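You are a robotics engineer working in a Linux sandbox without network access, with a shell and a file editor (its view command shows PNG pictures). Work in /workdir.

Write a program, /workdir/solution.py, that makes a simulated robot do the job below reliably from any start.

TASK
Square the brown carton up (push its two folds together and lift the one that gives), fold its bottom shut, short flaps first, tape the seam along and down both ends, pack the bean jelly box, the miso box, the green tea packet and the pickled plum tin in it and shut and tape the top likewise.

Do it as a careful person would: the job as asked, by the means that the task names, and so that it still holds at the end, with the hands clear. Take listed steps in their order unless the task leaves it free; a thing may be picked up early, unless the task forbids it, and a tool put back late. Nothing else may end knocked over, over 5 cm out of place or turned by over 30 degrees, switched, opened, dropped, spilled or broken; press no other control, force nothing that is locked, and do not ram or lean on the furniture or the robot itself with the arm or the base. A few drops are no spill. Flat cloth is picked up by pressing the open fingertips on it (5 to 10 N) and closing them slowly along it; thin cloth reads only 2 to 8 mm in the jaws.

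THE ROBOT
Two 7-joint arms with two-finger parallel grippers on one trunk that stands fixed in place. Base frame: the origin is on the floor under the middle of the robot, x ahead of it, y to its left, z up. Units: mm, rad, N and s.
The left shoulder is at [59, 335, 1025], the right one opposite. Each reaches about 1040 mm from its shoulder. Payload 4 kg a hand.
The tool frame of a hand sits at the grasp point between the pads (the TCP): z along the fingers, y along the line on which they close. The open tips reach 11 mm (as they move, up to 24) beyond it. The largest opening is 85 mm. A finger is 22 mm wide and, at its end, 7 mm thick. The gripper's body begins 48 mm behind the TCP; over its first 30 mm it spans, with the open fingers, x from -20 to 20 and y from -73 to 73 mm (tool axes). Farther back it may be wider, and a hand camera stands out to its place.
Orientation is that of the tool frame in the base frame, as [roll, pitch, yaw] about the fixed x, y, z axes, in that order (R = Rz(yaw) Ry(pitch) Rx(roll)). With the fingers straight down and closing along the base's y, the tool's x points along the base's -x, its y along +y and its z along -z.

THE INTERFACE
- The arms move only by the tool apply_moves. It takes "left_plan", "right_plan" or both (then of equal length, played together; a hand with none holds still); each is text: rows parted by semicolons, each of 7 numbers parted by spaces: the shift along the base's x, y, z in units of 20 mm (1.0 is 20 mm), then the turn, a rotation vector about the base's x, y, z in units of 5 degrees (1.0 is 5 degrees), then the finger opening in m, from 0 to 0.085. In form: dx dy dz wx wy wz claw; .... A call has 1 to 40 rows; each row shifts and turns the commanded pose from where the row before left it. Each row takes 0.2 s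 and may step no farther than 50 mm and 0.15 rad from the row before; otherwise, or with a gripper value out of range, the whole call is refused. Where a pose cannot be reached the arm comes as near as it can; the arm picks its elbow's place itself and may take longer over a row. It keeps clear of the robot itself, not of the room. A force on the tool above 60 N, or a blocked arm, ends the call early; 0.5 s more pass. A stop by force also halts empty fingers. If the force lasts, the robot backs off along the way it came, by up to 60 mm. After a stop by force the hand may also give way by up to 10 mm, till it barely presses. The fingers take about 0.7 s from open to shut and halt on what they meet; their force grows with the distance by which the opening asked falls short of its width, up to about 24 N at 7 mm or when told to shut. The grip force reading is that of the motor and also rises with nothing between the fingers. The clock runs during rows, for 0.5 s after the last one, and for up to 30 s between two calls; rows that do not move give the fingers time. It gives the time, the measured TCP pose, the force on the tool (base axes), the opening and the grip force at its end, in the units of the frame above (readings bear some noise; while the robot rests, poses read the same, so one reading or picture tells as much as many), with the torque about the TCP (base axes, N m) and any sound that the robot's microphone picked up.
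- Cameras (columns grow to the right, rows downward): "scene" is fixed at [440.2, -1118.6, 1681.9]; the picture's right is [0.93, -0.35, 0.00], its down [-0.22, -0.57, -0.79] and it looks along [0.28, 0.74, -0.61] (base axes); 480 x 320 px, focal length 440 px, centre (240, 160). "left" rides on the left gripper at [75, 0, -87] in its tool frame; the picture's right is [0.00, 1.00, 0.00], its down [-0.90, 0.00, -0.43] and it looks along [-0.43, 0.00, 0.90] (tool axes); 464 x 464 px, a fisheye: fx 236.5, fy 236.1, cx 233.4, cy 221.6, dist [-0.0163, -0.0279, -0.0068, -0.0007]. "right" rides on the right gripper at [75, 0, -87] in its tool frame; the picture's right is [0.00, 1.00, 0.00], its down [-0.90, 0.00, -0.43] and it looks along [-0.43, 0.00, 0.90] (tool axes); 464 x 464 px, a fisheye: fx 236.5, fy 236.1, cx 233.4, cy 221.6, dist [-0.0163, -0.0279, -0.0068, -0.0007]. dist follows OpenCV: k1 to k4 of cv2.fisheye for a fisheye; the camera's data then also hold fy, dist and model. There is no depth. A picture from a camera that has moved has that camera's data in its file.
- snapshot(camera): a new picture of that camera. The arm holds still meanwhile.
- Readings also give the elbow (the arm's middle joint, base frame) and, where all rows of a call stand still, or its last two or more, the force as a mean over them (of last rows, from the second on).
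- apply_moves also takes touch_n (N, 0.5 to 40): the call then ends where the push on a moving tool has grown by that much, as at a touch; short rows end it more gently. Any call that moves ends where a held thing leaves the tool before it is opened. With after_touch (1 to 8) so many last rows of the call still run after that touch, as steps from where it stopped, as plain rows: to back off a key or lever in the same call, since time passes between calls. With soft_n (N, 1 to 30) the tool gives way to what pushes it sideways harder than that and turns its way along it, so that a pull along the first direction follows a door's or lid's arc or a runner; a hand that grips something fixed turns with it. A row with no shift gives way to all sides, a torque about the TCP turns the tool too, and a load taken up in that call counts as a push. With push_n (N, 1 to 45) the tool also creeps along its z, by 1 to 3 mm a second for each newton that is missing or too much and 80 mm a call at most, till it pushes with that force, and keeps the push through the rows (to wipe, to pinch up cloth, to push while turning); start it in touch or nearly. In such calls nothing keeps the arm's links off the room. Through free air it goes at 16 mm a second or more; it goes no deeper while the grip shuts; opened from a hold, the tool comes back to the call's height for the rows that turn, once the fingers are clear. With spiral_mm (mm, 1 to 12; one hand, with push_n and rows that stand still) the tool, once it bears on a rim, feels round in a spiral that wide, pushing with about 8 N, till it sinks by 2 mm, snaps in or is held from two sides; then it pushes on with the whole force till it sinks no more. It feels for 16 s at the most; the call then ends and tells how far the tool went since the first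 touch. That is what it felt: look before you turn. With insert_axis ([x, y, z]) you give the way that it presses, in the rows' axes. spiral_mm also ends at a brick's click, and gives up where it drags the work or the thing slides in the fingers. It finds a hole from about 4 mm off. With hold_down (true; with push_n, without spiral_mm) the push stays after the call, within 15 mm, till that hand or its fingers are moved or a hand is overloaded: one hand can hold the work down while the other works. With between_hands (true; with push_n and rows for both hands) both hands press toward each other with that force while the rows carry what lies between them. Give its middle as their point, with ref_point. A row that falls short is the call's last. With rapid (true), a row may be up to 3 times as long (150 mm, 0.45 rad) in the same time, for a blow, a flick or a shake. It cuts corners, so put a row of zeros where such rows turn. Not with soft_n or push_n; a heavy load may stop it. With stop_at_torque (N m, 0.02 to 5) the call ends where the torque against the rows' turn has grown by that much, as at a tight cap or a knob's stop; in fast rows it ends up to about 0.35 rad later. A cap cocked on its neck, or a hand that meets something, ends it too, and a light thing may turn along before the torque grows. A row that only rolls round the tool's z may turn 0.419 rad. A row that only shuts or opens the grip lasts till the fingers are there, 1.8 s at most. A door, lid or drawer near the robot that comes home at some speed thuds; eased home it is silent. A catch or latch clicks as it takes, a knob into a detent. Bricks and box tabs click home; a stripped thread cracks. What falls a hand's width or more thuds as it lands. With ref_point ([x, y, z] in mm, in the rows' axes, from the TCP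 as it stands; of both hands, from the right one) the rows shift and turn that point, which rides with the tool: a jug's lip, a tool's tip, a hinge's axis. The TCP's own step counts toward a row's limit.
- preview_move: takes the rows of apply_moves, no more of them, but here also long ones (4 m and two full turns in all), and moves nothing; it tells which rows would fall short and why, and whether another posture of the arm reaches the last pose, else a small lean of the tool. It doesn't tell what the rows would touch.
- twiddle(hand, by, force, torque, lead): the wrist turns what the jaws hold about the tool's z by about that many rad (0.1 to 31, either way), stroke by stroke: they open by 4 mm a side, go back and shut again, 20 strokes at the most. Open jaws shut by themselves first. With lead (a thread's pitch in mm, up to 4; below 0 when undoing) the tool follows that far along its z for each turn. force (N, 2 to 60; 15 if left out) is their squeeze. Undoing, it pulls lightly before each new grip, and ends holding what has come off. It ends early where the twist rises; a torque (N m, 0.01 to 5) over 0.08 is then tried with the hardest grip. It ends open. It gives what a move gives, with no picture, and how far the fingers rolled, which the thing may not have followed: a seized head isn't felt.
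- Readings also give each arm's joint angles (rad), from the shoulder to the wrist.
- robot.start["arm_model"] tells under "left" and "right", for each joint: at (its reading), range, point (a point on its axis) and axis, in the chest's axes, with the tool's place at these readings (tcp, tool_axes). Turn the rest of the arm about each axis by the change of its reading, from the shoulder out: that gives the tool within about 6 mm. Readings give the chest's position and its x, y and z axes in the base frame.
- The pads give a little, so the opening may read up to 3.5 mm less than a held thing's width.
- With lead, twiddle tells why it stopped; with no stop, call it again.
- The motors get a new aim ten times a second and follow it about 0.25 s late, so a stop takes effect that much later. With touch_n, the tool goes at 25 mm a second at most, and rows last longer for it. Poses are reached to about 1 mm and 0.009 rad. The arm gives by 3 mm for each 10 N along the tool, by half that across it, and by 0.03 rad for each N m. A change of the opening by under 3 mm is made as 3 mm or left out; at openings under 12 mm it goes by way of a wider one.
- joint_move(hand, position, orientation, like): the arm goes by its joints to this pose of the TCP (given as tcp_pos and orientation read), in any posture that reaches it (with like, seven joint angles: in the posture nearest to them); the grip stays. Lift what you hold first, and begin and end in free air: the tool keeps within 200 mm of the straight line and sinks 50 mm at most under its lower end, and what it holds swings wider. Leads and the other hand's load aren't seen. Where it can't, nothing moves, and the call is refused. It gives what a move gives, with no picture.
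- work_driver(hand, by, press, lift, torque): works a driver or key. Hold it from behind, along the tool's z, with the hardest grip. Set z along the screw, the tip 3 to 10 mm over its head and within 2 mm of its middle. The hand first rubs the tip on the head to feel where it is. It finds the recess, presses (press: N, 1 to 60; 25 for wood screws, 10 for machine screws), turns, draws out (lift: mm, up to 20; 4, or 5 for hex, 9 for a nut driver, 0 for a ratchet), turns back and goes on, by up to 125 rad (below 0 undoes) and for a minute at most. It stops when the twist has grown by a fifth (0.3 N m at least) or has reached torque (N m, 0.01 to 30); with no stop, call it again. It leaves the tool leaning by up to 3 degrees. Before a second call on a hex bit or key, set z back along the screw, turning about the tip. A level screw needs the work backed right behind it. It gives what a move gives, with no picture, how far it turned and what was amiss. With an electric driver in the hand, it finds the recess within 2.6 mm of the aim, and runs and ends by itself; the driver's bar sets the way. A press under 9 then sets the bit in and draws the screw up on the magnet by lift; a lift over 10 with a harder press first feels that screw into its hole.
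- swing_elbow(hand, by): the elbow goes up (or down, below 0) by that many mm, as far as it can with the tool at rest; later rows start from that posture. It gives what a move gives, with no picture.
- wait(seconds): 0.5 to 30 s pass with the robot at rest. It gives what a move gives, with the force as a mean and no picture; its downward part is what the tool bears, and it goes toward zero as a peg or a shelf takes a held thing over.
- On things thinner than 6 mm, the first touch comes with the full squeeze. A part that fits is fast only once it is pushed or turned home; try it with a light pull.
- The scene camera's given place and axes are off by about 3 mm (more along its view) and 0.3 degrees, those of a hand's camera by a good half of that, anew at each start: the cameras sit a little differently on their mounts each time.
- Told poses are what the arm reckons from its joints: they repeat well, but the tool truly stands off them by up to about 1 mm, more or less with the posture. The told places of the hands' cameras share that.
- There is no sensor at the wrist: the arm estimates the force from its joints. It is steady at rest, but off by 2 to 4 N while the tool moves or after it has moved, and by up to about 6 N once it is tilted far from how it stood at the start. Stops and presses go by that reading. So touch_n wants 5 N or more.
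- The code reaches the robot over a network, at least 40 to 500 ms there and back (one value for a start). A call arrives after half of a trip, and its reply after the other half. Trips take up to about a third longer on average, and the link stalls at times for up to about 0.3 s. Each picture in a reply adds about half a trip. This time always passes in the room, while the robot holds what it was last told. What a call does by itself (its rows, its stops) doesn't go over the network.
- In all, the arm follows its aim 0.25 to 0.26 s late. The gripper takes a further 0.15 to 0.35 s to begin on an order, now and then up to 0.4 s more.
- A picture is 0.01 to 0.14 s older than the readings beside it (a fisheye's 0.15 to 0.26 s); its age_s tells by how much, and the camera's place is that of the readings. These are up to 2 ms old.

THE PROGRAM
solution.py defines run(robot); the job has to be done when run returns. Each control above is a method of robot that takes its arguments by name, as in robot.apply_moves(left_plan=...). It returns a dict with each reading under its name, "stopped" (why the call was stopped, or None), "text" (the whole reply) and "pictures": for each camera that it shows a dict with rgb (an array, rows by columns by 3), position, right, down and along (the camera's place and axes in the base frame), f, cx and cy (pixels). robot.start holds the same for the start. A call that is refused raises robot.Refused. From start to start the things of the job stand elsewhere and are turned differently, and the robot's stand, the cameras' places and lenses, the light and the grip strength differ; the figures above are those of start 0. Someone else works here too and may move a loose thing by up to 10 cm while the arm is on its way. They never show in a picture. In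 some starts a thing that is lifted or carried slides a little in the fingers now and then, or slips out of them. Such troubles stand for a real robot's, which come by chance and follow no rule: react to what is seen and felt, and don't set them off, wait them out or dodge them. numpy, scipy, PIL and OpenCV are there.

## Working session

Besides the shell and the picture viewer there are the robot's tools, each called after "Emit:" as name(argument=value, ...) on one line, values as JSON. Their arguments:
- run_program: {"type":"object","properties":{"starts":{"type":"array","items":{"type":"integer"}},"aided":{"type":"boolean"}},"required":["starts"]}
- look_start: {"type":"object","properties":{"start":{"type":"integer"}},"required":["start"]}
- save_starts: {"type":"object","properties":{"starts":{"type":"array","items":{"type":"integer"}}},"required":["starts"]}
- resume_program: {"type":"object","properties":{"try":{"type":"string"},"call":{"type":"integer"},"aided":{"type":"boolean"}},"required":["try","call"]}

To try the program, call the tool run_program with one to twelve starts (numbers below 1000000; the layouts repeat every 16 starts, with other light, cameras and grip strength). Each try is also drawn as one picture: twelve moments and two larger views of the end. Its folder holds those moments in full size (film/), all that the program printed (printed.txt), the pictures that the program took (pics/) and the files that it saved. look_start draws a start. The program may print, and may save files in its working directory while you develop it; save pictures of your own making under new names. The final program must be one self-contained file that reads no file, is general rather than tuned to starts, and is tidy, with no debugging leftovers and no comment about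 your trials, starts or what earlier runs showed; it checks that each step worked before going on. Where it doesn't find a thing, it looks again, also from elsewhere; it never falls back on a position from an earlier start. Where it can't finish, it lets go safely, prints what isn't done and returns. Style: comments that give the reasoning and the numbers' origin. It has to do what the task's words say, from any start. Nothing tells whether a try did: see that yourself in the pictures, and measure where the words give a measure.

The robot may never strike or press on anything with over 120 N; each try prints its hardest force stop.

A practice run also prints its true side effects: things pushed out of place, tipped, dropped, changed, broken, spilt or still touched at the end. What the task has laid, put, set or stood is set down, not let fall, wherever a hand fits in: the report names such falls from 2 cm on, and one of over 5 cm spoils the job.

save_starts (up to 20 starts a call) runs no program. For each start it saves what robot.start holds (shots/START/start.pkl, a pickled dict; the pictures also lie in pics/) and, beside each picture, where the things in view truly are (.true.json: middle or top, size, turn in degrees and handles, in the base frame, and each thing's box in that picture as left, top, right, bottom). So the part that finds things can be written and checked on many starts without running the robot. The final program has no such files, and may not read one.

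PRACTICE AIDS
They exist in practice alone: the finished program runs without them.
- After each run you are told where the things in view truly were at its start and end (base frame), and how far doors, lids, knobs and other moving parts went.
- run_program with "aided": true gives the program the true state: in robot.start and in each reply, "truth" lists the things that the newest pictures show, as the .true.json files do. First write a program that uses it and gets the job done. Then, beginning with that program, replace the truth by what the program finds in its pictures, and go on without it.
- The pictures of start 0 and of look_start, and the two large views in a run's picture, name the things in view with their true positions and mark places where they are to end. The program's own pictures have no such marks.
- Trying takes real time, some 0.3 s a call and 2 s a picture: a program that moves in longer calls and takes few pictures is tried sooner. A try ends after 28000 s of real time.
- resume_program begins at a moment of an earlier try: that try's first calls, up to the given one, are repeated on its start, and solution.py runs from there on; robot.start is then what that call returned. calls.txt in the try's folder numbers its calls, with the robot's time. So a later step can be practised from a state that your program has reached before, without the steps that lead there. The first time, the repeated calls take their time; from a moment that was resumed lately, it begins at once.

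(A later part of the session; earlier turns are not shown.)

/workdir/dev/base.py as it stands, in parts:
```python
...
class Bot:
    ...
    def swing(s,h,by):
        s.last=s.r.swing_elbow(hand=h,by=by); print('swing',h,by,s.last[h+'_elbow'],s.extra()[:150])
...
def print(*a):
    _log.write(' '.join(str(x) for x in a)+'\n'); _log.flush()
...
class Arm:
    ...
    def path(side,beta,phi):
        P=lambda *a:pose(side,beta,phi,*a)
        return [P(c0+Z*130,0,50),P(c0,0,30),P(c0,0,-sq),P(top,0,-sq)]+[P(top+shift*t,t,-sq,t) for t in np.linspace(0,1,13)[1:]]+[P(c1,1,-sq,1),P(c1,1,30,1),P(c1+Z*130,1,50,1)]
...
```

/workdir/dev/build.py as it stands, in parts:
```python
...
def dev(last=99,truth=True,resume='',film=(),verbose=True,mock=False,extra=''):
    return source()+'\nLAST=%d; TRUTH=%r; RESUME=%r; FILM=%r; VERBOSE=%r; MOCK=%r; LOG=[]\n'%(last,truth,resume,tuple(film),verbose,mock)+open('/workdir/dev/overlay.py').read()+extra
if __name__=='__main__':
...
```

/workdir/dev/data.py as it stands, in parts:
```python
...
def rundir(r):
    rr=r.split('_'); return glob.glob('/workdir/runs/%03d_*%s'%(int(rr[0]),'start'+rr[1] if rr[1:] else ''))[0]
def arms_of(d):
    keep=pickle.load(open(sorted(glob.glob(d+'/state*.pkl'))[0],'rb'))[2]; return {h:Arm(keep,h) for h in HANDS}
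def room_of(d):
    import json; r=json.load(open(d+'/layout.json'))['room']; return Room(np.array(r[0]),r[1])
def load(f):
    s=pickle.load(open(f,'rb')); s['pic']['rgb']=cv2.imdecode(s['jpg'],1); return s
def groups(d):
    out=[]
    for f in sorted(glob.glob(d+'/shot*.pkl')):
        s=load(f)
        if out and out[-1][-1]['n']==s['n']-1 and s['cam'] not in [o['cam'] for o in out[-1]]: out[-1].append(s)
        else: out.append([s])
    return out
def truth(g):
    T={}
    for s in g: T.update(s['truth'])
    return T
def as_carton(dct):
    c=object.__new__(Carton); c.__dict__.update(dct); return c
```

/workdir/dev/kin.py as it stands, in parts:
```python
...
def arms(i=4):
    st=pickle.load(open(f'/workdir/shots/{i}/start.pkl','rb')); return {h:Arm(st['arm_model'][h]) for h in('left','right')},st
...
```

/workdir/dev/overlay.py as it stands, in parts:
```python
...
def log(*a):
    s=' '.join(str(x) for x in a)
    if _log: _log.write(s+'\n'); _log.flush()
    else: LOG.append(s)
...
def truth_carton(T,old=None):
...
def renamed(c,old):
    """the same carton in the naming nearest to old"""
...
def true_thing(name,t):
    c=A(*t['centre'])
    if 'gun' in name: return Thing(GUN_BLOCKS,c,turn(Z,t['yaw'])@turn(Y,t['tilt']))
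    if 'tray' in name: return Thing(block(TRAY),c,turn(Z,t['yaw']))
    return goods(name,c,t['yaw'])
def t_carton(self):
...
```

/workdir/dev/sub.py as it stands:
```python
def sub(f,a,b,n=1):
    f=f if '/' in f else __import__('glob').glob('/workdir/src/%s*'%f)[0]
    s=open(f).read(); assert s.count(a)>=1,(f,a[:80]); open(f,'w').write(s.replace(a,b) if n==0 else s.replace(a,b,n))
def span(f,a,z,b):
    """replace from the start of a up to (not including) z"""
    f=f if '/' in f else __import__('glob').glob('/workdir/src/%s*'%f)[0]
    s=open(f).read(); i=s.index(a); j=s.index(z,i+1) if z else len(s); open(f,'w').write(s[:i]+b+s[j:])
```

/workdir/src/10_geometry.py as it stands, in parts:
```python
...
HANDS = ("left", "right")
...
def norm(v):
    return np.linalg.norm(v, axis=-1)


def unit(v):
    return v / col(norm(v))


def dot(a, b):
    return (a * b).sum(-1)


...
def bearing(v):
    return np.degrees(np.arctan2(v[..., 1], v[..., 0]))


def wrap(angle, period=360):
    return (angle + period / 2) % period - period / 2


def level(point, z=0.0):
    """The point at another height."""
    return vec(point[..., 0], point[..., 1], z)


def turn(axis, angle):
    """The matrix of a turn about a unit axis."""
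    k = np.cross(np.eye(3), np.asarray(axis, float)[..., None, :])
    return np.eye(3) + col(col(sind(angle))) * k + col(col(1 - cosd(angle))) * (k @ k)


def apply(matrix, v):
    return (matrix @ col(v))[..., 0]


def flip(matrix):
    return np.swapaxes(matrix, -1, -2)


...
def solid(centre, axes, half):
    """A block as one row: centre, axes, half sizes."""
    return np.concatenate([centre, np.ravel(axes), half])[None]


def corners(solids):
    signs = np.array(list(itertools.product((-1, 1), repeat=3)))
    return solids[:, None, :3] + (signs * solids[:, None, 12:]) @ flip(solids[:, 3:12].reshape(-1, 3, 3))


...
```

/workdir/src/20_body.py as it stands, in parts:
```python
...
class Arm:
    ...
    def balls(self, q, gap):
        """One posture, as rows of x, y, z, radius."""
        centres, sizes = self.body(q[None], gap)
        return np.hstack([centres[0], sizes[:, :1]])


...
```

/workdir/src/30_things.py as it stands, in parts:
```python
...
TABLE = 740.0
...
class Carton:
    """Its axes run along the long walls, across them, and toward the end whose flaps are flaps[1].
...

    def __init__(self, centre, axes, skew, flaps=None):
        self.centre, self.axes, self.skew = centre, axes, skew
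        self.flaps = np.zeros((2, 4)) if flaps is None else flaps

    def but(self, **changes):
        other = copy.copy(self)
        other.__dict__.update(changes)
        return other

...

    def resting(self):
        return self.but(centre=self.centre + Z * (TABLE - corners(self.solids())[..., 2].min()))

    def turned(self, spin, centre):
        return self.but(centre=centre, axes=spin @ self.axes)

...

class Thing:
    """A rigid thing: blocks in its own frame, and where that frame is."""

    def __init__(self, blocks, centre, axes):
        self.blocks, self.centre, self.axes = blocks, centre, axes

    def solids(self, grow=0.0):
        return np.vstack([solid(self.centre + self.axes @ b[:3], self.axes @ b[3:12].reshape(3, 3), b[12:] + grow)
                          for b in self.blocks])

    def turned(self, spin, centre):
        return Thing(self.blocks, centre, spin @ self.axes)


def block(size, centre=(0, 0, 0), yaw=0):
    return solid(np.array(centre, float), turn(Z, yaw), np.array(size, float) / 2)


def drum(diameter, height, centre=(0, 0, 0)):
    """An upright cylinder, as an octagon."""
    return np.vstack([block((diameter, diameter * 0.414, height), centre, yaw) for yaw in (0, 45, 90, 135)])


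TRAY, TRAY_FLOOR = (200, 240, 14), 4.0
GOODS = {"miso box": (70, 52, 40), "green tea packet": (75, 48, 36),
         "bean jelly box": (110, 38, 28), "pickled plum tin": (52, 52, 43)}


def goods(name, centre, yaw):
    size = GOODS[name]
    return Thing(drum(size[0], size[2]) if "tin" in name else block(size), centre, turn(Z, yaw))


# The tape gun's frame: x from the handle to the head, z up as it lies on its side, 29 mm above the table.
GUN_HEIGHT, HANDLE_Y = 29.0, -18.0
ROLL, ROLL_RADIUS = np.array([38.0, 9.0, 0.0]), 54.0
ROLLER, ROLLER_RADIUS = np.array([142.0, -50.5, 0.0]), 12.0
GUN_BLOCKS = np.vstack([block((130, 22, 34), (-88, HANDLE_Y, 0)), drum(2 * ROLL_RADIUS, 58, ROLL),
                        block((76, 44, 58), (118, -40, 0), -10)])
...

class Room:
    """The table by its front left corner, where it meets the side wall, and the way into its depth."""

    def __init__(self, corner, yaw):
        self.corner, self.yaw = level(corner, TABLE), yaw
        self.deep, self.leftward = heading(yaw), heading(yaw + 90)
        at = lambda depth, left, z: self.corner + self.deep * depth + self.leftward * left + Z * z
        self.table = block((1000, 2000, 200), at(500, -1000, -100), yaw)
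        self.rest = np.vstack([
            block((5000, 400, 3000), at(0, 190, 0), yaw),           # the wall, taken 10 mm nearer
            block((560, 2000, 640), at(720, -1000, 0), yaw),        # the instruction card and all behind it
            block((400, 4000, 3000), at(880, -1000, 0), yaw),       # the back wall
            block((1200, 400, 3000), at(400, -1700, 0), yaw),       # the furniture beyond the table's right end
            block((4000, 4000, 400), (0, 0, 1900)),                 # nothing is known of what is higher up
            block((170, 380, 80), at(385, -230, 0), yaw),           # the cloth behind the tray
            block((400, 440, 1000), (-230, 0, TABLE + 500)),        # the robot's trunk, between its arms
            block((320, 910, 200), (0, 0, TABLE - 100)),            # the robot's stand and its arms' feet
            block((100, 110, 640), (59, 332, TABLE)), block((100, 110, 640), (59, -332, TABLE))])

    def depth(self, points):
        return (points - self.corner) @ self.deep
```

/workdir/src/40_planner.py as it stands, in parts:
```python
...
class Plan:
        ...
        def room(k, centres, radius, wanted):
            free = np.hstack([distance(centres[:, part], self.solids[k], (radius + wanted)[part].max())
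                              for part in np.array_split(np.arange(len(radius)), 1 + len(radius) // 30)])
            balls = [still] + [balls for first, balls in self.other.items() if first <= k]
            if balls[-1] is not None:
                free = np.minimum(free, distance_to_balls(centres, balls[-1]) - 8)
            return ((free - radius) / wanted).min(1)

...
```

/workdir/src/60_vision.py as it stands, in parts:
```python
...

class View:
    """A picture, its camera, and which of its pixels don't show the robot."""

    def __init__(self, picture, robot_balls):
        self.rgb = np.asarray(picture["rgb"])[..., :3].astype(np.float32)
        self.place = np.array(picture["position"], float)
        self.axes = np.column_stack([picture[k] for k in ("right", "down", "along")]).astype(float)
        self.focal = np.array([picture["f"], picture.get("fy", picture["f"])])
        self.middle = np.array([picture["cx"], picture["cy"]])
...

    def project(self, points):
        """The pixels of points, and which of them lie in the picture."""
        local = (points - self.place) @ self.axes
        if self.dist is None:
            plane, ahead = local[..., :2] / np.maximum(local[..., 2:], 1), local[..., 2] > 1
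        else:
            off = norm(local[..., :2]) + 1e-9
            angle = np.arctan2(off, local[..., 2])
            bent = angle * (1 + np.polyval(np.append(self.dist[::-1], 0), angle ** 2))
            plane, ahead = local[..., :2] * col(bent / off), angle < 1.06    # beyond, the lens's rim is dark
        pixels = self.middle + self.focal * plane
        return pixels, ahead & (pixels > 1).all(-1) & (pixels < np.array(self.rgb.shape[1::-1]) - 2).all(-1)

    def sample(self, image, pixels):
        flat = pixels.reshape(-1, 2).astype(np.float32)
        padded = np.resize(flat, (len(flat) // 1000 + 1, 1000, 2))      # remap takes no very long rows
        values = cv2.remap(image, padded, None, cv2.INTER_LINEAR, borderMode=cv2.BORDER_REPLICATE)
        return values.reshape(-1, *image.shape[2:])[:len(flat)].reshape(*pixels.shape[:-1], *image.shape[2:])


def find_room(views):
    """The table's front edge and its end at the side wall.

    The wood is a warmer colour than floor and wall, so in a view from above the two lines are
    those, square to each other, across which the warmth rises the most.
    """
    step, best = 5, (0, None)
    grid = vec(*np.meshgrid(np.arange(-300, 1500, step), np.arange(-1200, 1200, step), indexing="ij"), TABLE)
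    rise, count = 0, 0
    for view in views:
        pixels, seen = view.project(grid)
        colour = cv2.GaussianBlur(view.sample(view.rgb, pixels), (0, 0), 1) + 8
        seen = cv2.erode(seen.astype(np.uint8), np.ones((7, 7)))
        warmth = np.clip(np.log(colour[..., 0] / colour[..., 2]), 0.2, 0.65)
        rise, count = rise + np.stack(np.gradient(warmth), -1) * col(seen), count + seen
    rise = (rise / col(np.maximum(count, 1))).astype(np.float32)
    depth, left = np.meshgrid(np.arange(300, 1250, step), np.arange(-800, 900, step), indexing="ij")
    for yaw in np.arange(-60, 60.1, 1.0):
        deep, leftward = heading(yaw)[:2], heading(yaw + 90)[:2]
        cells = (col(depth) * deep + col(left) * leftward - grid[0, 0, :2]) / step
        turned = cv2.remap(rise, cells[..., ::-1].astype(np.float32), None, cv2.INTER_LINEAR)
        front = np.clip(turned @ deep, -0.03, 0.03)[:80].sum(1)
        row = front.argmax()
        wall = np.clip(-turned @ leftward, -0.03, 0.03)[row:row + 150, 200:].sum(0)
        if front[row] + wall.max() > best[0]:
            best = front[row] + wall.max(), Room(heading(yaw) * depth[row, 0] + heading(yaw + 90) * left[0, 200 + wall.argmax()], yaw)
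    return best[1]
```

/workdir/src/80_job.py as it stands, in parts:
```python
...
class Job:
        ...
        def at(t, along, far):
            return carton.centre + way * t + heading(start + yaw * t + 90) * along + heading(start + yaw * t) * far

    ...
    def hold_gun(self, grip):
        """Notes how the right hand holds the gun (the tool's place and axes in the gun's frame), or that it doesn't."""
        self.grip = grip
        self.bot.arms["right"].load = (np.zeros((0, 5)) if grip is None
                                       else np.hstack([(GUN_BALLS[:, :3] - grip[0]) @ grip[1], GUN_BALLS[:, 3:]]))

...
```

View /workdir/tmp/m.png

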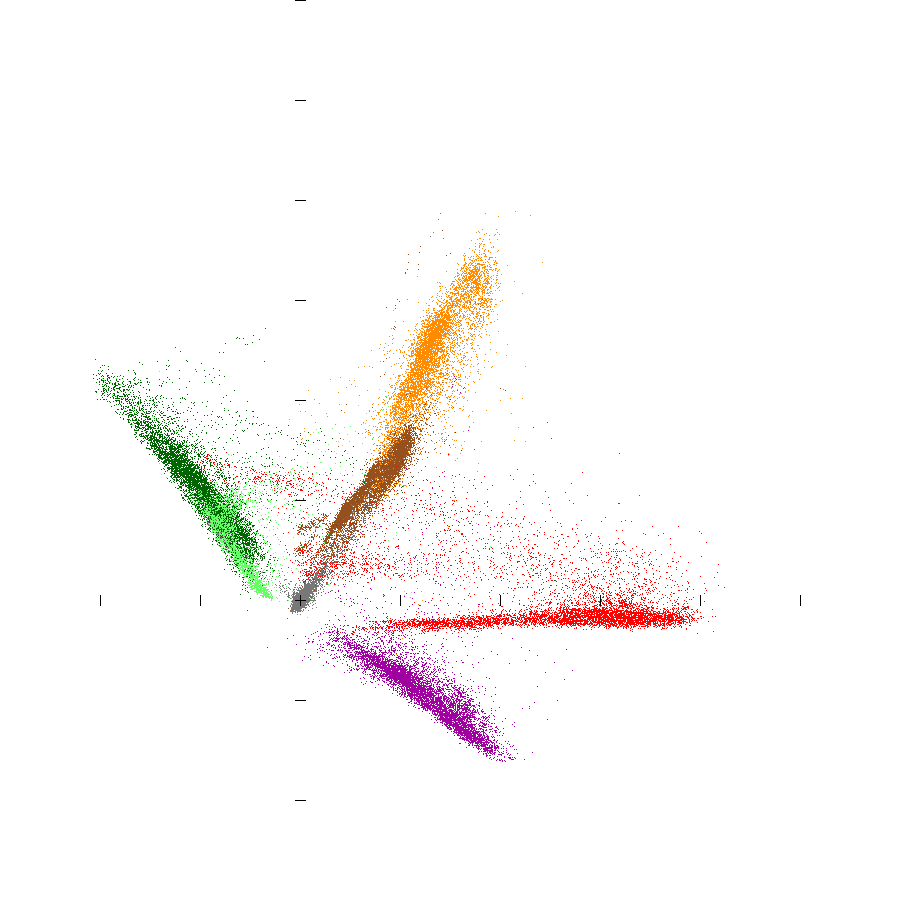

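```bash
cd /workdir; cat > tmp/e.py <<'EOF'
import sys; sys.path.insert(0,'dev')
from sub import *
span('60','class View:','    def project','''# A tint is (log red/green, log green/blue) less that of the grey mat, which takes out shade and colour cast.
# For each colour, as measured in pictures: its tint's direction, how far that may be off, and its least size.
COLOURS = {"card": (76, 24, 0.12), "orange": (66, 16, 0.4), "red": (-2, 15, 0.25), "purple": (-38, 16, 0.15),
           "green": (128, 20, 0.08), "deep green": (128, 20, 0.26)}
GREY = np.array([0.07, 0.1])    # the mat itself in most pictures, to within 0.06


class View:
    """A picture, its camera, and how far along each pixel's ray the robot is in the way."""

    def __init__(self, picture, robot_balls=(), grey=GREY):
        self.rgb = np.asarray(picture["rgb"])[..., :3].astype(np.float32)
        self.place = np.array(picture["position"], float)
        self.axes = np.column_stack([picture[k] for k in ("right", "down", "along")]).astype(float)
        self.focal = np.array([picture["f"], picture.get("fy", picture["f"])])
        self.middle = np.array([picture["cx"], picture["cy"]])
        self.dist = np.array(picture["dist"]) if picture.get("model") == "fisheye" else None

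        logs = np.log(cv2.GaussianBlur(self.rgb, (0, 0), 0.9) + 6)
        self.tint = (logs[..., :2] - logs[..., 1:] - grey).astype(np.float32)
        size, hue = norm(self.tint), bearing(self.tint)
        self.like = {name: np.clip((width - np.abs(hue - middle)) / 8 + 0.5, 0, 1) * np.clip(1.5 * size / least - 1, 0, 1)
                     for name, (middle, width, least) in COLOURS.items()}
        # Shadows have edges too, so brightness counts for less than tint.
        features = np.dstack([self.tint, logs.mean(2) / 3])
        self.slopes = np.gradient(features, axis=1), np.gradient(features, axis=0)

        self.free = np.full(self.rgb.shape[:2], 1e4, np.float32)
        for *centre, radius in sorted(robot_balls, key=lambda ball: -norm(ball[:3] - self.place)):
            away, radius = norm(centre - self.place), max(radius + 4, 8)
            if (centre - self.place) @ self.axes[:, 2] > radius + 15:
                pixel = self.project(np.array(centre))[0]
                cv2.circle(self.free, pixel.astype(int), int(1.1 * self.focal[0] * np.arcsin(radius / away)), away - radius, -1)

''')
span('60','    def sample','def find_room','''    def shows(self, points):
        """The same, but leaving out the points that the robot hides."""
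        pixels, seen = self.project(points)
        return pixels, seen & (norm(points - self.place) < self.sample(self.free, pixels, cv2.INTER_NEAREST))

    @staticmethod
    def sample(image, pixels, how=cv2.INTER_LINEAR):
        flat = pixels.reshape(-1, 2).astype(np.float32)
        padded = np.resize(flat, (len(flat) // 1000 + 1, 1000, 2))      # remap takes no very long rows
        values = cv2.remap(image, padded, None, how, borderMode=cv2.BORDER_REPLICATE)
        return values.reshape(-1, *image.shape[2:])[:len(flat)].reshape(*pixels.shape[:-1], *image.shape[2:])

    def likeness(self, pixels, colours):
        """How much the pixels have their colours, which are given along the last axis."""
        like = np.zeros(pixels.shape[:-1])
        for name in set(colours) & set(COLOURS):
            like[..., colours == name] = self.sample(self.like[name], pixels[..., colours == name, :])
        return like

    def cast(self, points, solids):
        """For the rays through points: how far they go till they meet a block, which that is, and its face's normal."""
        axes = solids[:, 3:12].reshape(-1, 3, 3).astype(np.float32)
        start = apply(flip(axes), self.place - solids[:, :3]).T[:, :, None].astype(np.float32)
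        way = axes.transpose(2, 0, 1) @ unit(points - self.place).T.astype(np.float32) + 1e-9
        half = np.copysign(solids[:, 12:].T[:, :, None].astype(np.float32), way)
        enter = (-half - start) / way
        reach = np.where((enter.max(0) < ((half - start) / way).min(0)) & (enter.max(0) > 0), enter.max(0), 1e4)
        first, each = reach.argmin(0), np.arange(len(points))
        return reach[first, each], first, axes[first, :, enter[:, first, each].argmax(0)]


def on_blocks(solids, which, local):
    """Points that are given in their blocks' own frames."""
    return solids[which, :3] + apply(solids[which, 3:12].reshape(-1, 3, 3), local)


def block_edges(solids, step):
    """Points along all edges that aren't very short: their block, their place in its frame, and the edge's direction there."""
    found = []
    for k, half in enumerate(solids[:, 12:]):
        for axis in np.flatnonzero(half > 2.5):
            count = int(np.ceil(2 * half[axis] / step))
            found += [(k, *np.roll((t, a, b), axis) * half, *np.eye(3)[axis])
                      for t in (2 * np.arange(count) + 1) / count - 1 for a in (-1, 1) for b in (-1, 1)]
    found = np.array(found)
    return found[:, 0].astype(int), found[:, 1:4], found[:, 4:]


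class Fit:
    """Lays a model over the edges in some views.

    model(numbers) gives its blocks, and colours one colour for each block. The numbers are
    sought within about spread of those at the start; others are blocks that may hide it.
    """

    OFFSETS = np.arange(-20, 20.1, 0.5)     # mm to either side of an edge of the model

    def __init__(self, views, model, colours, start, spread, others, random):
        self.views, self.model, self.colours, self.others = views, model, np.append(colours, "none"), others
        self.numbers, spread = np.array(start, float), np.array(spread, float)
        solids = model(self.numbers)
        self.edges = block_edges(solids, np.clip(np.ptp(corners(solids), axis=(0, 1)).max() / 22, 5, 14))
        for share, blurs in ((1, (5, 3.5, 2.5, 2)), (0.25, (2, 1.5, 1.5))):
            slopes, marks = self.marks(spread)
            self.support = self.worth = self.grasp = 0.0
            if len(marks) < 10:
                return
            best, each = np.zeros((1, len(spread))), np.arange(len(marks))
            for k, blur in enumerate(blurs):
                near = np.minimum(marks @ np.exp(-(self.OFFSETS[:, None] - self.OFFSETS) ** 2 / (2 * blur ** 2)), 1)
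                steps = best[random.integers(len(best), size=500)]
                steps[20:] += random.normal(0, share * 0.5 ** k, (480, len(spread)))
                found = near[each, np.clip(np.rint(steps @ slopes * 2).astype(int) + 40, 0, 80)]
                # What the views don't tell stays as it was.
                order = np.argsort(dot(*[steps + (self.numbers - start) / spread] * 2) - found.sum(1))[:12]
                best, found = steps[order], found[order[0]]
            self.numbers = self.numbers + best[:4].mean(0) * spread
        self.support, self.worth = found.mean(), (found - 0.25).sum()
        # By how many edge points' worth the least certain of the first three numbers is held.
        levers = slopes[:3] / 8
        self.grasp = np.linalg.eigvalsh(levers * found @ levers.T)[0]

    def marks(self, spread):
        """For each edge point in view: how each number shifts it, and how well the picture's edges beside it would suit."""
        which, local, direction = self.edges
        solids = self.model(self.numbers)
        points = on_blocks(solids, which, local)
        ways = on_blocks(solids, which, local + direction) - points
        shifts = np.array([on_blocks(self.model(self.numbers + step / 20), which, local) - points for step in np.diag(spread)]) * 20
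        everything, slopes, marks = np.vstack([solids, self.others]), [np.zeros((len(spread), 0))], [np.zeros((0, 81))]
        for view in self.views:
            sideways, away = np.cross(ways, unit(points - view.place)), norm(points - view.place)
            use = np.flatnonzero(view.shows(points)[1] & (norm(sideways) > 0.4) & (away > 60) & (away < 800))
            use = use[view.cast(points[use], everything)[0] > away[use] - 2.5]
            # An edge shows where the rays on its two sides meet different colours, slopes or depths.
            sideways = unit(sideways[use])
            (far, one, face), (other_far, two, other_face) = (view.cast(points[use] + sideways * s, everything) for s in (-1.7, 1.7))
            colours = [self.colours[np.where(f < 1e4, np.minimum(k, len(solids)), -1)] for f, k in ((far, one), (other_far, two))]
            real = (colours[0] != colours[1]) | (colours[0] != "none") & ((np.abs(dot(face, other_face)) < 0.8) | (np.abs(far - other_far) > 25))
            use, sideways = use[real], sideways[real]
            if not len(use):
                continue
            pixels, seen = view.shows(points[use] + self.OFFSETS[:, None, None] * sideways)
            normal = unit(pixels[41] - pixels[39])
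            steep = norm(sum(view.sample(slope, pixels) * normal[:, k:k + 1] for k, slope in enumerate(view.slopes)))
            mark = steep ** 2 / (steep ** 2 + 0.015 ** 2) * seen * (steep > np.roll(steep, 1, 0)) * (steep >= np.roll(steep, -1, 0))
            for side, own, beside in ((-1, colours[0][real], colours[1][real]), (1, colours[1][real], colours[0][real])):
                like = view.likeness(pixels + normal * side * 2.5, np.where(own == "none", beside, own))
                mark *= np.where(own == "none", 1 - 0.5 * like, 0.25 + 0.75 * like)
            slopes.append(dot(shifts[:, use], sideways))
            marks.append(mark.T)
        return np.hstack(slopes), np.vstack(marks)


def likely_places(views, solids, colours, centre, reach, swing, random, count):
    """Distinct shifts (up to reach) and turns about centre (up to swing) that put blocks on pixels of their colours."""
    sides = np.sort(solids[:, 12:], 1)
    which = random.choice(len(solids), 70, p=sides[:, 1] * sides[:, 2] / (sides[:, 1] @ sides[:, 2]))
    points = on_blocks(solids, which, solids[which, 12:] * random.uniform(-1, 1, (70, 3))) - centre
    size = norm(points[:, :2]).mean()

    def rate(moves):
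        placed = centre + level(moves)[:, None] + points @ flip(turn(Z, moves[:, 2]))
        return sum((seen * (view.likeness(pixels, np.array(colours)[which]) - 0.5)).sum(1)
                   for view in views for pixels, seen in [view.shows(placed)])

    moves = random.uniform(-1, 1, (2500, 3)) * (reach, reach, swing)
    rates, chosen = rate(moves), []
    for _ in range(count):
        best = moves[rates.argmax()]
        rates[norm((moves - best) * (1, 1, np.radians(size))) < 0.7 * size] = -np.inf
        for step in (reach / 12, reach / 25, 3, 2):
            near = best + np.vstack([0 * Z, random.normal(0, step, (60, 3)) * (1, 1, np.degrees(1 / size))])
            best = near[rate(near).argmax()]
        chosen.append(best)
    return chosen


''')
EOF
python3 tmp/e.py
cat > tmp/v1.py <<'EOF'
import sys,time; sys.path.insert(0,'dev')
from data import *
rng=np.random.default_rng(0)
def views_of(g,arms,grey):
    return [View(s['pic'],np.vstack([arms[h].balls(s['q'][h],s['gap'][h]) for h in HANDS]),grey[s['cam']]) for s in g if s['cam']!='scene']
def greys(d,room):
    out={}
    for f in sorted(glob.glob(d+'/shot*.pkl'))[:2]:
        s=load(f); v=View(s['pic']); px,ok=v.project(room.corner+room.deep*rng.uniform(30,330,(3000,1))-room.leftward*rng.uniform(200,1100,(3000,1))); t=v.sample(v.tint,px[ok]); out[s['cam']]=GREY+np.median(t[norm(t)<.12],0)
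    return out
def draw(views,solids,fit=None):
    ims=[]
    for v in views:
        im=np.ascontiguousarray(v.rgb[...,::-1].astype(np.uint8)); im[v.free<1e4]//=2; im[v.free<1e4,0]+=60
        w,l,_=block_edges(solids,6); p=on_blocks(solids,w,l); px,ok=v.shows(p); ok&=v.cast(p,solids)[0]>norm(p-v.place)-2.5
        for x,y in px[ok]: cv2.circle(im,(int(round(x)),int(round(y))),0,(255,255,0))
        ims.append(im)
    return ims
if __name__=='__main__':
  rows=[]; ims=[]
  for r in sys.argv[1].split(','):
    d=rundir(r); arms=arms_of(d); room=room_of(d); grey=greys(d,room)
    for g in groups(d):
        T=truth(g); c=truth_carton(T)
        if c is None or len([s for s in g if s['cam']!='scene'])<2 or g[0]['carton'] is None: continue
        c=renamed(c,as_carton(g[0]['carton'])); t=time.time(); V=views_of(g,arms,grey); t1=time.time()
        flat=c.skew<20
        model=lambda p:c.turned(turn(Z,p[2]),c.centre+level(p[:3])).but(skew=c.skew+p[3]*(not flat)).resting().solids()
        e=rng.normal(0,1,4)*(5,5,2,2)
        f=Fit(V,model,['card']*12,e,(8,8,4,3),np.zeros((0,15)),rng); t2=time.time()
        L=likely_places(V,c.solids(),['card']*12,c.centre,120,30,rng,3); t3=time.time()
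        F=[Fit(V,model,['card']*12,[*l,0],(8,8,4,3),np.zeros((0,15)),rng) for l in [L[0],(50,20,5),(-10,-40,0)]]
        print(r,g[0]['n'],g[0]['step'][:12].ljust(12),f.numbers,'sup %.2f worth %3.0f grasp %3.0f |'%(f.support,f.worth,f.grasp),np.round(L[0]).astype(int),np.round(F[0].numbers).astype(int),' '.join('%.2f/%.0f'%(x.support,x.worth) for x in F),'' if rows else '%.2f %.2f %.2f'%(t1-t,t2-t1,t3-t2)); rows.append(f.numbers)
        if len(sys.argv)>2 and str(g[0]['n']) in sys.argv[2].split(','): ims+=draw(V,model(f.numbers))
  if ims: ims+=[ims[0]*0]*(-len(ims)%4); cv2.imwrite('tmp/m.png',np.vstack([np.hstack(ims[k:k+4]) for k in range(0,len(ims),4)]))
EOF
time python3 tmp/v1.py 48_4 15,33,69,94
```

```text
48_4 15 square the c [ 0.7 -0.   0.2  1.1] sup 0.71 worth 130 grasp  35 | [-10  -5   4] [ 1  0  0 -1] 0.73/133 0.31/19 0.27/4 0.06 0.06 0.09
48_4 28 square the c [-0.4  0.8  0.4  0.3] sup 0.60 worth 119 grasp  33 | [-8  3 12] [-1  1  1  0] 0.60/106 0.32/26 0.48/76 
48_4 33 stand the ca [-0.7  0.8  0.8  0.1] sup 0.60 worth  82 grasp  15 | [-2  6  4] [0 1 1 0] 0.60/81 0.30/13 0.38/27 
48_4 40 stand the ca [-0.6 -1.2  0.7 -0.8] sup 0.75 worth  71 grasp  17 | [  1  12 -16] [ 22  -2 -12   3] 0.46/75 0.29/7 0.35/19 
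48_4 47 put it in pl [ 0.  -1.3  0.6  0.9] sup 0.49 worth 150 grasp  60 | [ 28 -56   6] [ 19 -53   0   0] 0.25/-3 0.17/-45 0.35/64 
48_4 54 put it in pl [-1.4 -0.2  0.1  0.9] sup 0.47 worth 147 grasp  59 | [-4  1  0] [-2 -1  0  1] 0.46/120 0.15/-61 0.20/-34 
48_4 62 put it in pl [-1.   0.8  0.1 -0.3] sup 0.51 worth 139 grasp  79 | [-1  1  0] [-1  1  0  0] 0.53/120 0.10/-94 0.23/-11 
48_4 69 put it in pl [-0.1 -0.5  0.3  0.2] sup 0.55 worth 151 grasp  76 | [-1  0  0] [0 0 0 0] 0.55/149 0.10/-98 0.23/-11 
48_4 74 shut the bot [-1.9 -1.5 -0.6 -0.3] sup 0.44 worth 112 grasp  58 | [-1  1 -4] [-2 -1  0  0] 0.44/115 0.10/-91 0.25/3 
48_4 85 shut the bot [-0.7 -1.2 -0.1  0.5] sup 0.44 worth 112 grasp  69 | [-4 -3  2] [-1 -1  0  1] 0.43/107 0.14/-72 0.25/-0 
48_4 94 shut the bot [-0.5 -1.   0.1  0.9] sup 0.53 worth 191 grasp  98 | [-6 -1  0] [-1 -1  0  1] 0.52/188 0.16/-59 0.26/10 
48_4 102 shut the bot [-0.8 -0.5  0.   1.1] sup 0.54 worth 175 grasp  73 | [-2 -2  0] [-1 -1  0  1] 0.54/172 0.11/-76 0.26/7 
48_4 105 shut the bot [-0.8 -0.9 -0.1  0.9] sup 0.56 worth 187 grasp  83 | [-3 -2 -1] [-1 -1  0  1] 0.56/190 0.12/-68 0.48/149 
48_4 112 shut the bot [-1.7  0.6 -0.1  0.5] sup 0.74 worth  94 grasp  29 | [12  7 -9] [ 0 10 -7  0] 0.47/52 0.20/-10 0.22/-8 
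48_4 118 shut the bot [-0.8  0.4 -0.1  0. ] sup 0.77 worth 115 grasp  52 | [ 8 -9  0] [-1  0  0  0] 0.78/118 0.25/0 0.17/-28 
48_4 126 shut the bot [ 1.1 -2.3 -0.5  0.6] sup 0.68 worth 139 grasp  33 | [ 3 -5 -1] [ 1 -2 -1  1] 0.68/143 0.29/8 0.29/14 
48_4 173 turn the car [-1.4 -1.5  0.4 -0.6] sup 0.49 worth  74 grasp  18 | [-7 -7 -4] [-2 -2  0 -1] 0.49/75 0.22/-11 0.25/1 
48_4 180 turn the car [-1.3 -0.2 -0.5 -0.3] sup 0.56 worth  95 grasp  21 | [-5  1 -3] [-2  0 -1  0] 0.57/102 0.13/-37 0.34/30 
48_4 190 turn the car [-1.2 -1.4  0.6 -0. ] sup 0.71 worth 110 grasp   7 | [ -7 -28 -17] [ -9 -10 -15   1] 0.42/55 0.17/-18 0.42/42 
48_4 197 turn the car [-0.8 -1.4 -0.6  1.2] sup 0.71 worth  99 grasp  14 | [ 0 13 -4] [-1 -2 -1  1] 0.64/91 0.30/8 0.51/52 
48_4 202 pack the mis [ 0.9 -0.6 -0.3  0.2] sup 0.54 worth  71 grasp  22 | [  3  11 -17] [ 0  0 -1 -1] 0.52/63 0.19/-13 0.48/55 
48_4 204 pack the mis [ 1.5 -0.6 -0.1  0.8] sup 0.57 worth  76 grasp  22 | [-9 24 19] [1 4 8 1] 0.33/20 0.18/-16 0.45/49 
48_4 218 pack the gre [ 0.9 -0.1 -0.4  0.3] sup 0.52 worth  77 grasp  28 | [ 8 13 -7] [ 1  0 -1  0] 0.52/76 0.11/-35 0.19/-16 
48_4 220 pack the gre [ 0.9 -0.4 -0.1  0.4] sup 0.52 worth  73 grasp  26 | [4 7 0] [1 0 0 0] 0.53/77 0.12/-33 0.16/-20 
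48_4 234 pack the bea [ 1.3 -1.1  0.5  0.7] sup 0.58 worth  95 grasp  25 | [ -5   1 -15] [-1  0 -2 -2] 0.50/73 0.18/-20 0.52/79 
48_4 236 pack the bea [ 1.3 -0.8  0.3  0.7] sup 0.57 worth  93 grasp  25 | [ 1 -2  0] [ 1 -1  0  1] 0.57/94 0.17/-24 0.54/85 
48_4 249 pack the pic [ 0.6 -1.1  0.4  0.4] sup 0.54 worth  74 grasp  17 | [9 2 7] [ 1 -1  0  1] 0.54/75 0.19/-15 0.51/67 
48_4 251 pack the pic [ 0.2 -1.   0.7  0.7] sup 0.53 worth  72 grasp  18 | [  1   0 -47] [ -1   0 -49   2] 0.22/-14 0.17/-18 0.50/64 
48_4 268 shut the top [ 1.9  0.4 -0.   0.1] sup 0.45 worth 123 grasp  70 | [ 7 -5  3] [2 0 0 0] 0.46/124 0.17/-42 0.21/-21 
48_4 279 shut the top [ 1.   1.4  0.5 -0.3] sup 0.40 worth  77 grasp  59 | [7 6 2] [1 1 0 0] 0.40/76 0.11/-75 0.18/-34 
48_4 291 shut the top [ 0.5  0.3 -0.1  0. ] sup 0.53 worth 138 grasp  57 | [ 6 -3  6] [1 0 0 0] 0.52/136 0.12/-62 0.20/-30 
48_4 298 shut the top [-1.1  0.3 -0.1  0.2] sup 0.72 worth  69 grasp  22 | [ 3  3 -2] [-1  1  0  1] 0.70/67 0.27/4 0.25/-0 
48_4 306 shut the top [-0.1 -2.  -0.8  0. ] sup 0.66 worth 108 grasp  29 | [-2 -5  0] [ 0 -2 -1  0] 0.67/112 0.23/-5 0.28/8 
real	0m17.947s
user	0m17.469s
sys	0m0.480s
```

View /workdir/tmp/m.png

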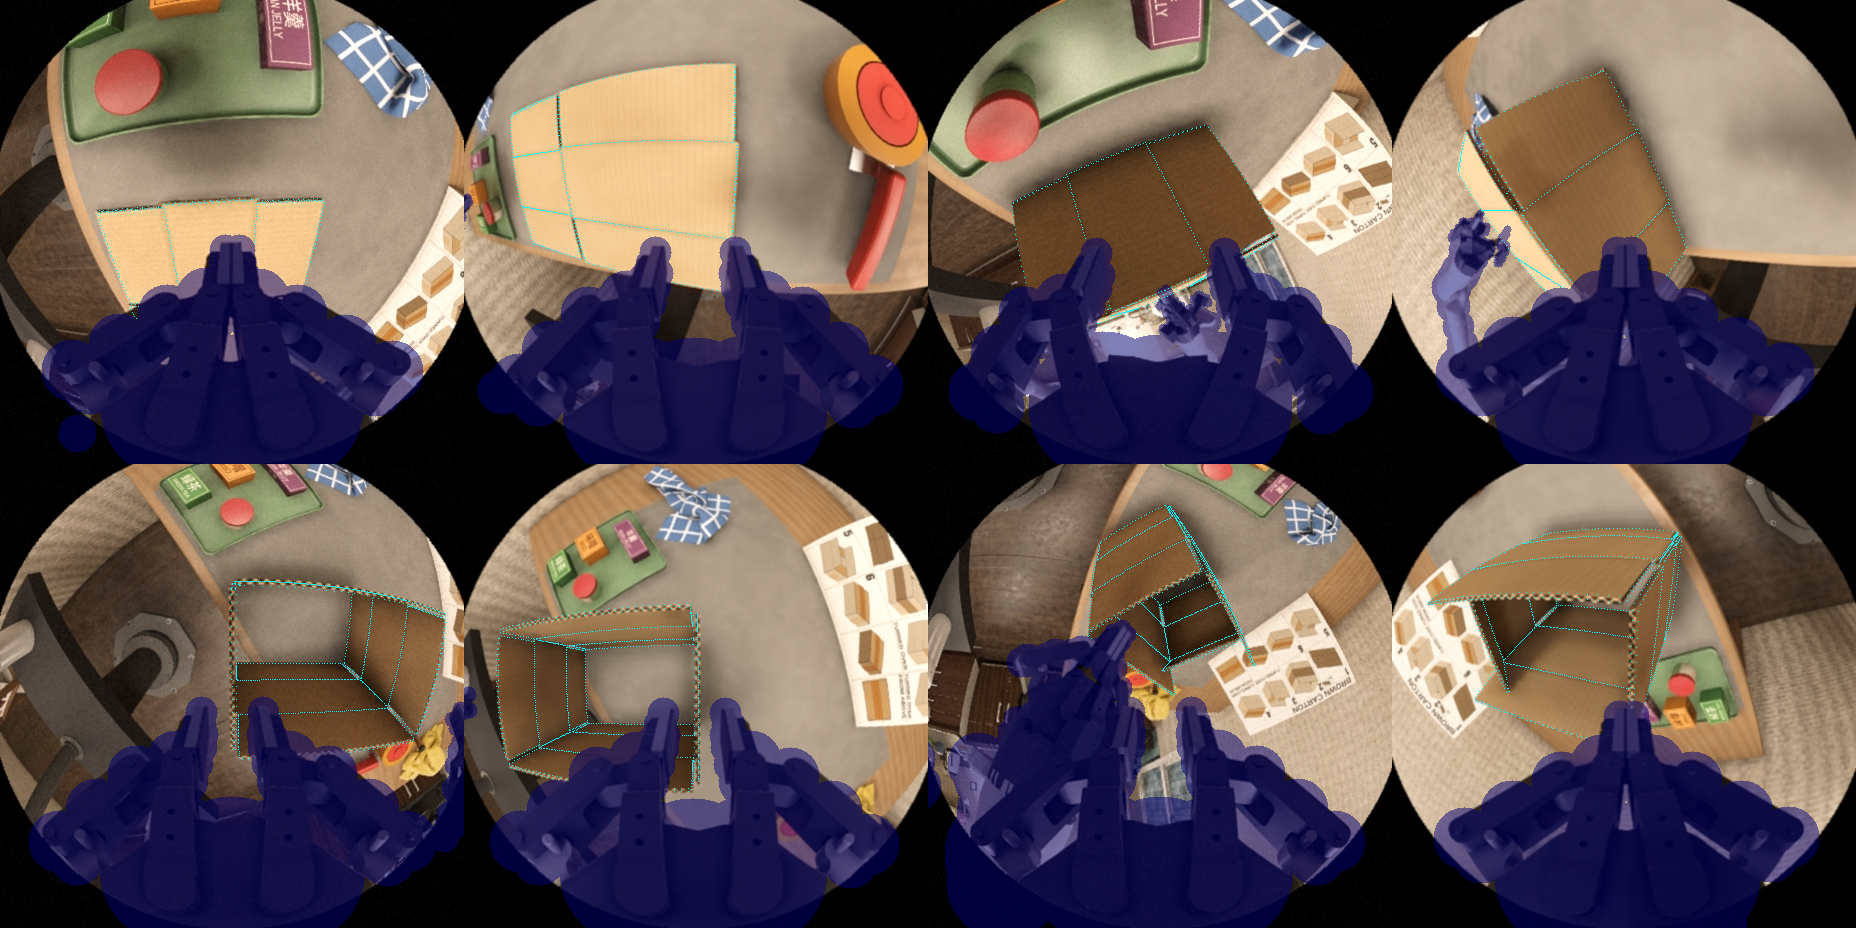

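```bash
cd /workdir; cat > tmp/e.py <<'EOF'
import sys; sys.path.insert(0,'dev')
from sub import *
sub('30','''    def __init__(self, centre, axes, skew, flaps=None):
''','''    name, colours = "carton", ["card"] * 12

    def __init__(self, centre, axes, skew, flaps=None):
''')
sub('30','''    def resting(self):
        return self.but(centre''','''    looks = solids

    def moved(self, numbers):
        """Shifted along x and y, turned about the upright, and skewed, unless it lies flat."""
        carton = self.turned(turn(Z, numbers[2]), self.centre + level(numbers))
        return carton.but(skew=self.skew + numbers[3] * (self.skew > 5)).resting()

    def resting(self):
        return self.but(centre''')
span('30','class Thing:','# The tape gun\'s frame','''def block(size, centre=(0, 0, 0), yaw=0):
    return solid(np.array(centre, float), turn(Z, yaw), np.array(size, float) / 2)


def drum(diameter, height, centre=(0, 0, 0), count=4):
    """An upright cylinder, as so many crossed blocks."""
    return np.vstack([block((diameter, diameter * np.tan(np.pi / 2 / count), height), centre, k * 180 / count) for k in range(count)])


GUN, TRAY, TRAY_FLOOR = "tape gun", "tray", 4.0
JELLY, MISO, TEA, TIN = GOODS = ("bean jelly box", "miso box", "green tea packet", "pickled plum tin")

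''')
span('30','GUN_BLOCKS =','GUN_BALLS','''HANDLE = block((130, 22, 34), (-88, HANDLE_Y, 0))
''')
sub('30','''

class Room:''','''
# For each thing: the blocks that it fills, and, with their colours, those by which it is known in pictures.
SHAPES = {name: (block(size), [(block(size), colour)]) for name, size, colour in (
    (TRAY, (200, 240, 14), "green"), (JELLY, (110, 38, 28), "purple"), (MISO, (70, 52, 40), "orange"), (TEA, (75, 48, 36), "deep green"))}
SHAPES[TIN] = drum(52, 43), [(drum(52, 8, (0, 0, 17.5), 7), "red")]
SHAPES[GUN] = (np.vstack([HANDLE, drum(2 * ROLL_RADIUS, 58, ROLL), block((76, 44, 58), (118, -40, 0), -10)]),
               [(HANDLE, "red"), (drum(2 * ROLL_RADIUS, 48, ROLL, 9), "orange"), (drum(72, 50, ROLL, 7), "red")])


class Thing:
    """A rigid thing, by its name and where its frame is."""

    def __init__(self, name, centre, axes):
        self.name, self.centre, self.axes = name, centre, axes
        self.colours = [colour for blocks, colour in SHAPES[name][1] for _ in blocks]

    def place(self, blocks, grow=0.0):
        return np.hstack([self.centre + blocks[:, :3] @ self.axes.T,
                          (self.axes @ blocks[:, 3:12].reshape(-1, 3, 3)).reshape(-1, 9), blocks[:, 12:] + grow])

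    def solids(self, grow=0.0):
        return self.place(SHAPES[self.name][0], grow)

    def looks(self):
        return self.place(np.vstack([blocks for blocks, _ in SHAPES[self.name][1]]))

    def turned(self, spin, centre):
        return Thing(self.name, centre, spin @ self.axes)

    def moved(self, numbers):
        return self.turned(turn(Z, numbers[2]), self.centre + level(numbers))

    def resting(self, floor=TABLE):
        return Thing(self.name, self.centre + Z * (floor - corners(self.solids())[..., 2].min()), self.axes)


class Room:''')
sub('60','''        # By how many edge points' worth the least certain of the first three numbers is held.
        levers = slopes[:3] / 8
''','''        # How many edge points hold it in the direction in which it is least sure.
        levers = slopes[:2] / spread[:2, None]
''')
sub('60','''def find_room''','''def find(views, guesses, others, reach, swing, random):
    """The thing that suits the pictures best, and its fit: one of the guesses, shifted up to reach and turned up to swing."""
    def fit(guess, numbers):
        found = Fit(views, lambda n: guess.moved(n).looks(), guess.colours, numbers, (8, 8, 5, 3), others, random)
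        return guess.moved(found.numbers), found

    tried = []
    for guess in guesses:
        moves = likely_places(views, guess.looks(), guess.colours, guess.centre, reach, swing, random, 4)
        tried += [fit(guess, (*move, 0)) for move in [0 * Z] + moves]
    # A second fit starts with the right edges in sight, and is no longer drawn toward a poor start.
    return max((fit(thing, np.zeros(4)) for thing, _ in sorted(tried, key=lambda t: -t[1].worth)[:3]), key=lambda t: t[1].worth)


def find_room''')
sub('/workdir/dev/overlay.py',"""    if 'gun' in name: return Thing(GUN_BLOCKS,c,turn(Z,t['yaw'])@turn(Y,t['tilt']))
    if 'tray' in name: return Thing(block(TRAY),c,turn(Z,t['yaw']))
    return goods(name,c,t['yaw'])""","""    return Thing(GUN if 'gun' in name else TRAY if 'tray' in name else name,c,turn(Z,t['yaw'])@turn(Y,t['tilt']))""")
EOF
python3 tmp/e.py
cat > tmp/v2.py <<'EOF'
import sys,time; sys.path.insert(0,'dev'); sys.path.insert(0,'tmp')
from v1 import *
ims=[]
for d in sorted(glob.glob('runs/048_*')):
    if len(sys.argv)>1 and d.split('start')[1] not in sys.argv[1].split(','): continue
    arms=arms_of(d); room=room_of(d); grey=greys(d,room); g=[load(f) for f in sorted(glob.glob(d+'/shot*.pkl'))[:3]]; T=truth(g); g[0]['q']['right']=g[0]['q']['right']
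    V=views_of(g,arms,grey); at=lambda a,b:room.corner+room.deep*a+room.leftward*b; t=time.time(); out=[]; none=np.zeros((0,15)); S=[]
    def one(guess,true,reach,swing,others=none,per=180):
        th,f=find(V,[guess],others,reach,swing,rng); e=th.centre-true.centre; k=2 if guess.name=='carton' else 0
        out.append('%s %.0f,%.0f,%.0f %.2f/%.0f/%.0f'%(guess.name[:7].strip(),e[0],e[1],wrap(bearing(th.axes[:,k])-bearing(true.axes[:,k]),per),f.support,f.worth,f.grasp)); S.append(th.looks()); return th
    c=Carton(at(180,-670),np.column_stack([room.leftward,Z,room.deep]),2).resting(); tc=truth_carton(T); 
    one(c,tc,250,45)
    one(Thing(GUN,at(220,-970),turn(Z,room.yaw)).resting(),true_thing('gun',T['red tape gun']),250,60,per=360)
    tr=one(Thing(TRAY,at(150,-320),turn(Z,room.yaw)).resting(),true_thing('tray',T['green tray']),200,90)
    for n in GOODS: one(Thing(n,tr.centre,tr.axes).resting(TABLE+4),true_thing(n,T[n]),120,90,per=180 if n!=TIN else .1)
    print(d[-2:],' | '.join(out),'%.0fs'%(time.time()-t)); ims+=draw(V,np.vstack(S))
print(tc.axes,tc.centre,c.centre)
ims=ims[:8]; ims+=[ims[0]*0]*(-len(ims)%4); cv2.imwrite('tmp/m.png',np.vstack([np.hstack(ims[k:k+4]) for k in range(0,len(ims),4)]))
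EOF
time python3 tmp/v2.py
```

```text
t0 carton 1,-1,0 0.74/102/31 | tape gu -1,1,-0 0.72/75/32 | tray 2,-1,-0 0.58/26/20 | bean je 4,-2,0 0.69/39/17 | miso bo 3,-1,-1 0.63/24/15 | green t 1,-0,-1 0.64/20/12 | pickled 1,-1,0 0.86/36/24 2s
t1 carton 2,-3,0 0.63/75/23 | tape gu 2,-1,1 0.67/64/28 | tray -16,20,89 0.42/12/12 | bean je 2,-3,-0 0.73/42/16 | miso bo 4,-2,-1 0.35/6/7 | green t 4,-2,-0 0.67/35/19 | pickled 2,-3,0 0.90/39/26 2s
10 carton 0,2,0 0.57/121/55 | tape gu 208,-41,-71 0.15/-18/2 | tray 1,-25,90 0.39/11/14 | bean je 0,3,0 0.72/48/26 | miso bo -1,2,-0 0.57/20/13 | green t 0,2,-0 0.63/25/14 | pickled -1,2,-0 0.77/35/21 2s
11 carton 0,-3,0 0.66/166/106 | tape gu -0,-2,0 0.51/82/41 | tray -30,2,90 0.35/7/9 | bean je 0,-2,1 0.69/46/21 | miso bo -0,-1,-0 0.58/25/20 | green t -0,-3,-0 0.66/25/17 | pickled -1,-4,0 0.81/49/20 2s
12 carton -3,-2,-0 0.59/87/47 | tape gu -2,-2,0 0.61/69/36 | tray 1,2,-0 0.41/18/14 | bean je 5,-1,-0 0.52/54/23 | miso bo 5,-2,-2 0.63/29/15 | green t 5,-1,-1 0.75/25/13 | pickled 4,-1,0 0.83/37/23 3s
13 carton -1,-1,0 0.71/164/98 | tape gu -1,-1,1 0.54/63/30 | tray -28,6,90 0.33/6/8 | bean je 2,-1,0 0.59/35/14 | miso bo 1,1,0 0.57/24/20 | green t 2,1,0 0.72/35/21 | pickled -0,1,0 0.75/45/19 3s
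t2 carton 1,-0,-1 0.74/104/32 | tape gu -2,2,-0 0.82/76/29 | tray 4,-2,0 0.46/17/15 | bean je 2,-1,-0 0.73/43/21 | miso bo 2,-1,-0 0.59/17/14 | green t 2,-2,-1 0.65/26/13 | pickled 1,-1,-0 0.78/36/20 3s
t3 carton -1,2,-0 0.53/95/65 | tape gu -5,0,1 0.66/100/51 | tray 2,4,-1 0.41/20/15 | bean je -0,2,-0 0.60/32/9 | miso bo -0,2,-1 0.67/26/17 | green t -1,2,-1 0.58/36/24 | pickled -1,2,-0 0.73/51/20 2s
t4 carton 4,-4,0 0.58/80/25 | tape gu 126,-108,-51 0.16/-17/6 | tray -16,21,90 0.37/10/12 | bean je 2,-1,1 0.63/36/18 | miso bo 3,-2,-1 0.44/12/11 | green t 0,-2,0 0.61/18/13 | pickled 0,-1,0 0.71/30/18 2s
t5 carton -1,1,-0 0.74/109/34 | tape gu -2,4,0 0.62/56/26 | tray 1,-1,0 0.51/21/17 | bean je 2,-1,-0 0.75/44/16 | miso bo -0,-1,-0 0.64/25/16 | green t -1,-1,0 0.64/19/12 | pickled -2,-0,-0 0.83/35/22 3s
t8 carton -5,-1,-0 0.50/70/46 | tape gu -92,-280,76 0.13/-18/3 | tray 28,-9,-90 0.40/10/11 | bean je 3,0,0 0.66/42/15 | miso bo 2,1,-0 0.70/36/25 | green t 4,2,-0 0.92/50/26 | pickled 2,2,0 0.68/42/19 2s
t9 carton -2,0,-1 0.75/114/45 | tape gu -4,4,-0 0.73/67/30 | tray -17,21,-90 0.39/12/12 | bean je 1,-1,0 0.63/38/22 | miso bo 1,-2,0 0.47/14/10 | green t 1,-2,-0 0.67/21/13 | pickled -1,-1,0 0.78/35/21 2s
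[[-0.1 -0.   1. ]
 [ 1.   0.   0.1]
 [-0.   1.   0. ]] [ 680.2 -212.2  746.5] [ 670.  -180.   745.8]
real	0m32.253s
user	0m32.174s
sys	0m0.264s
```

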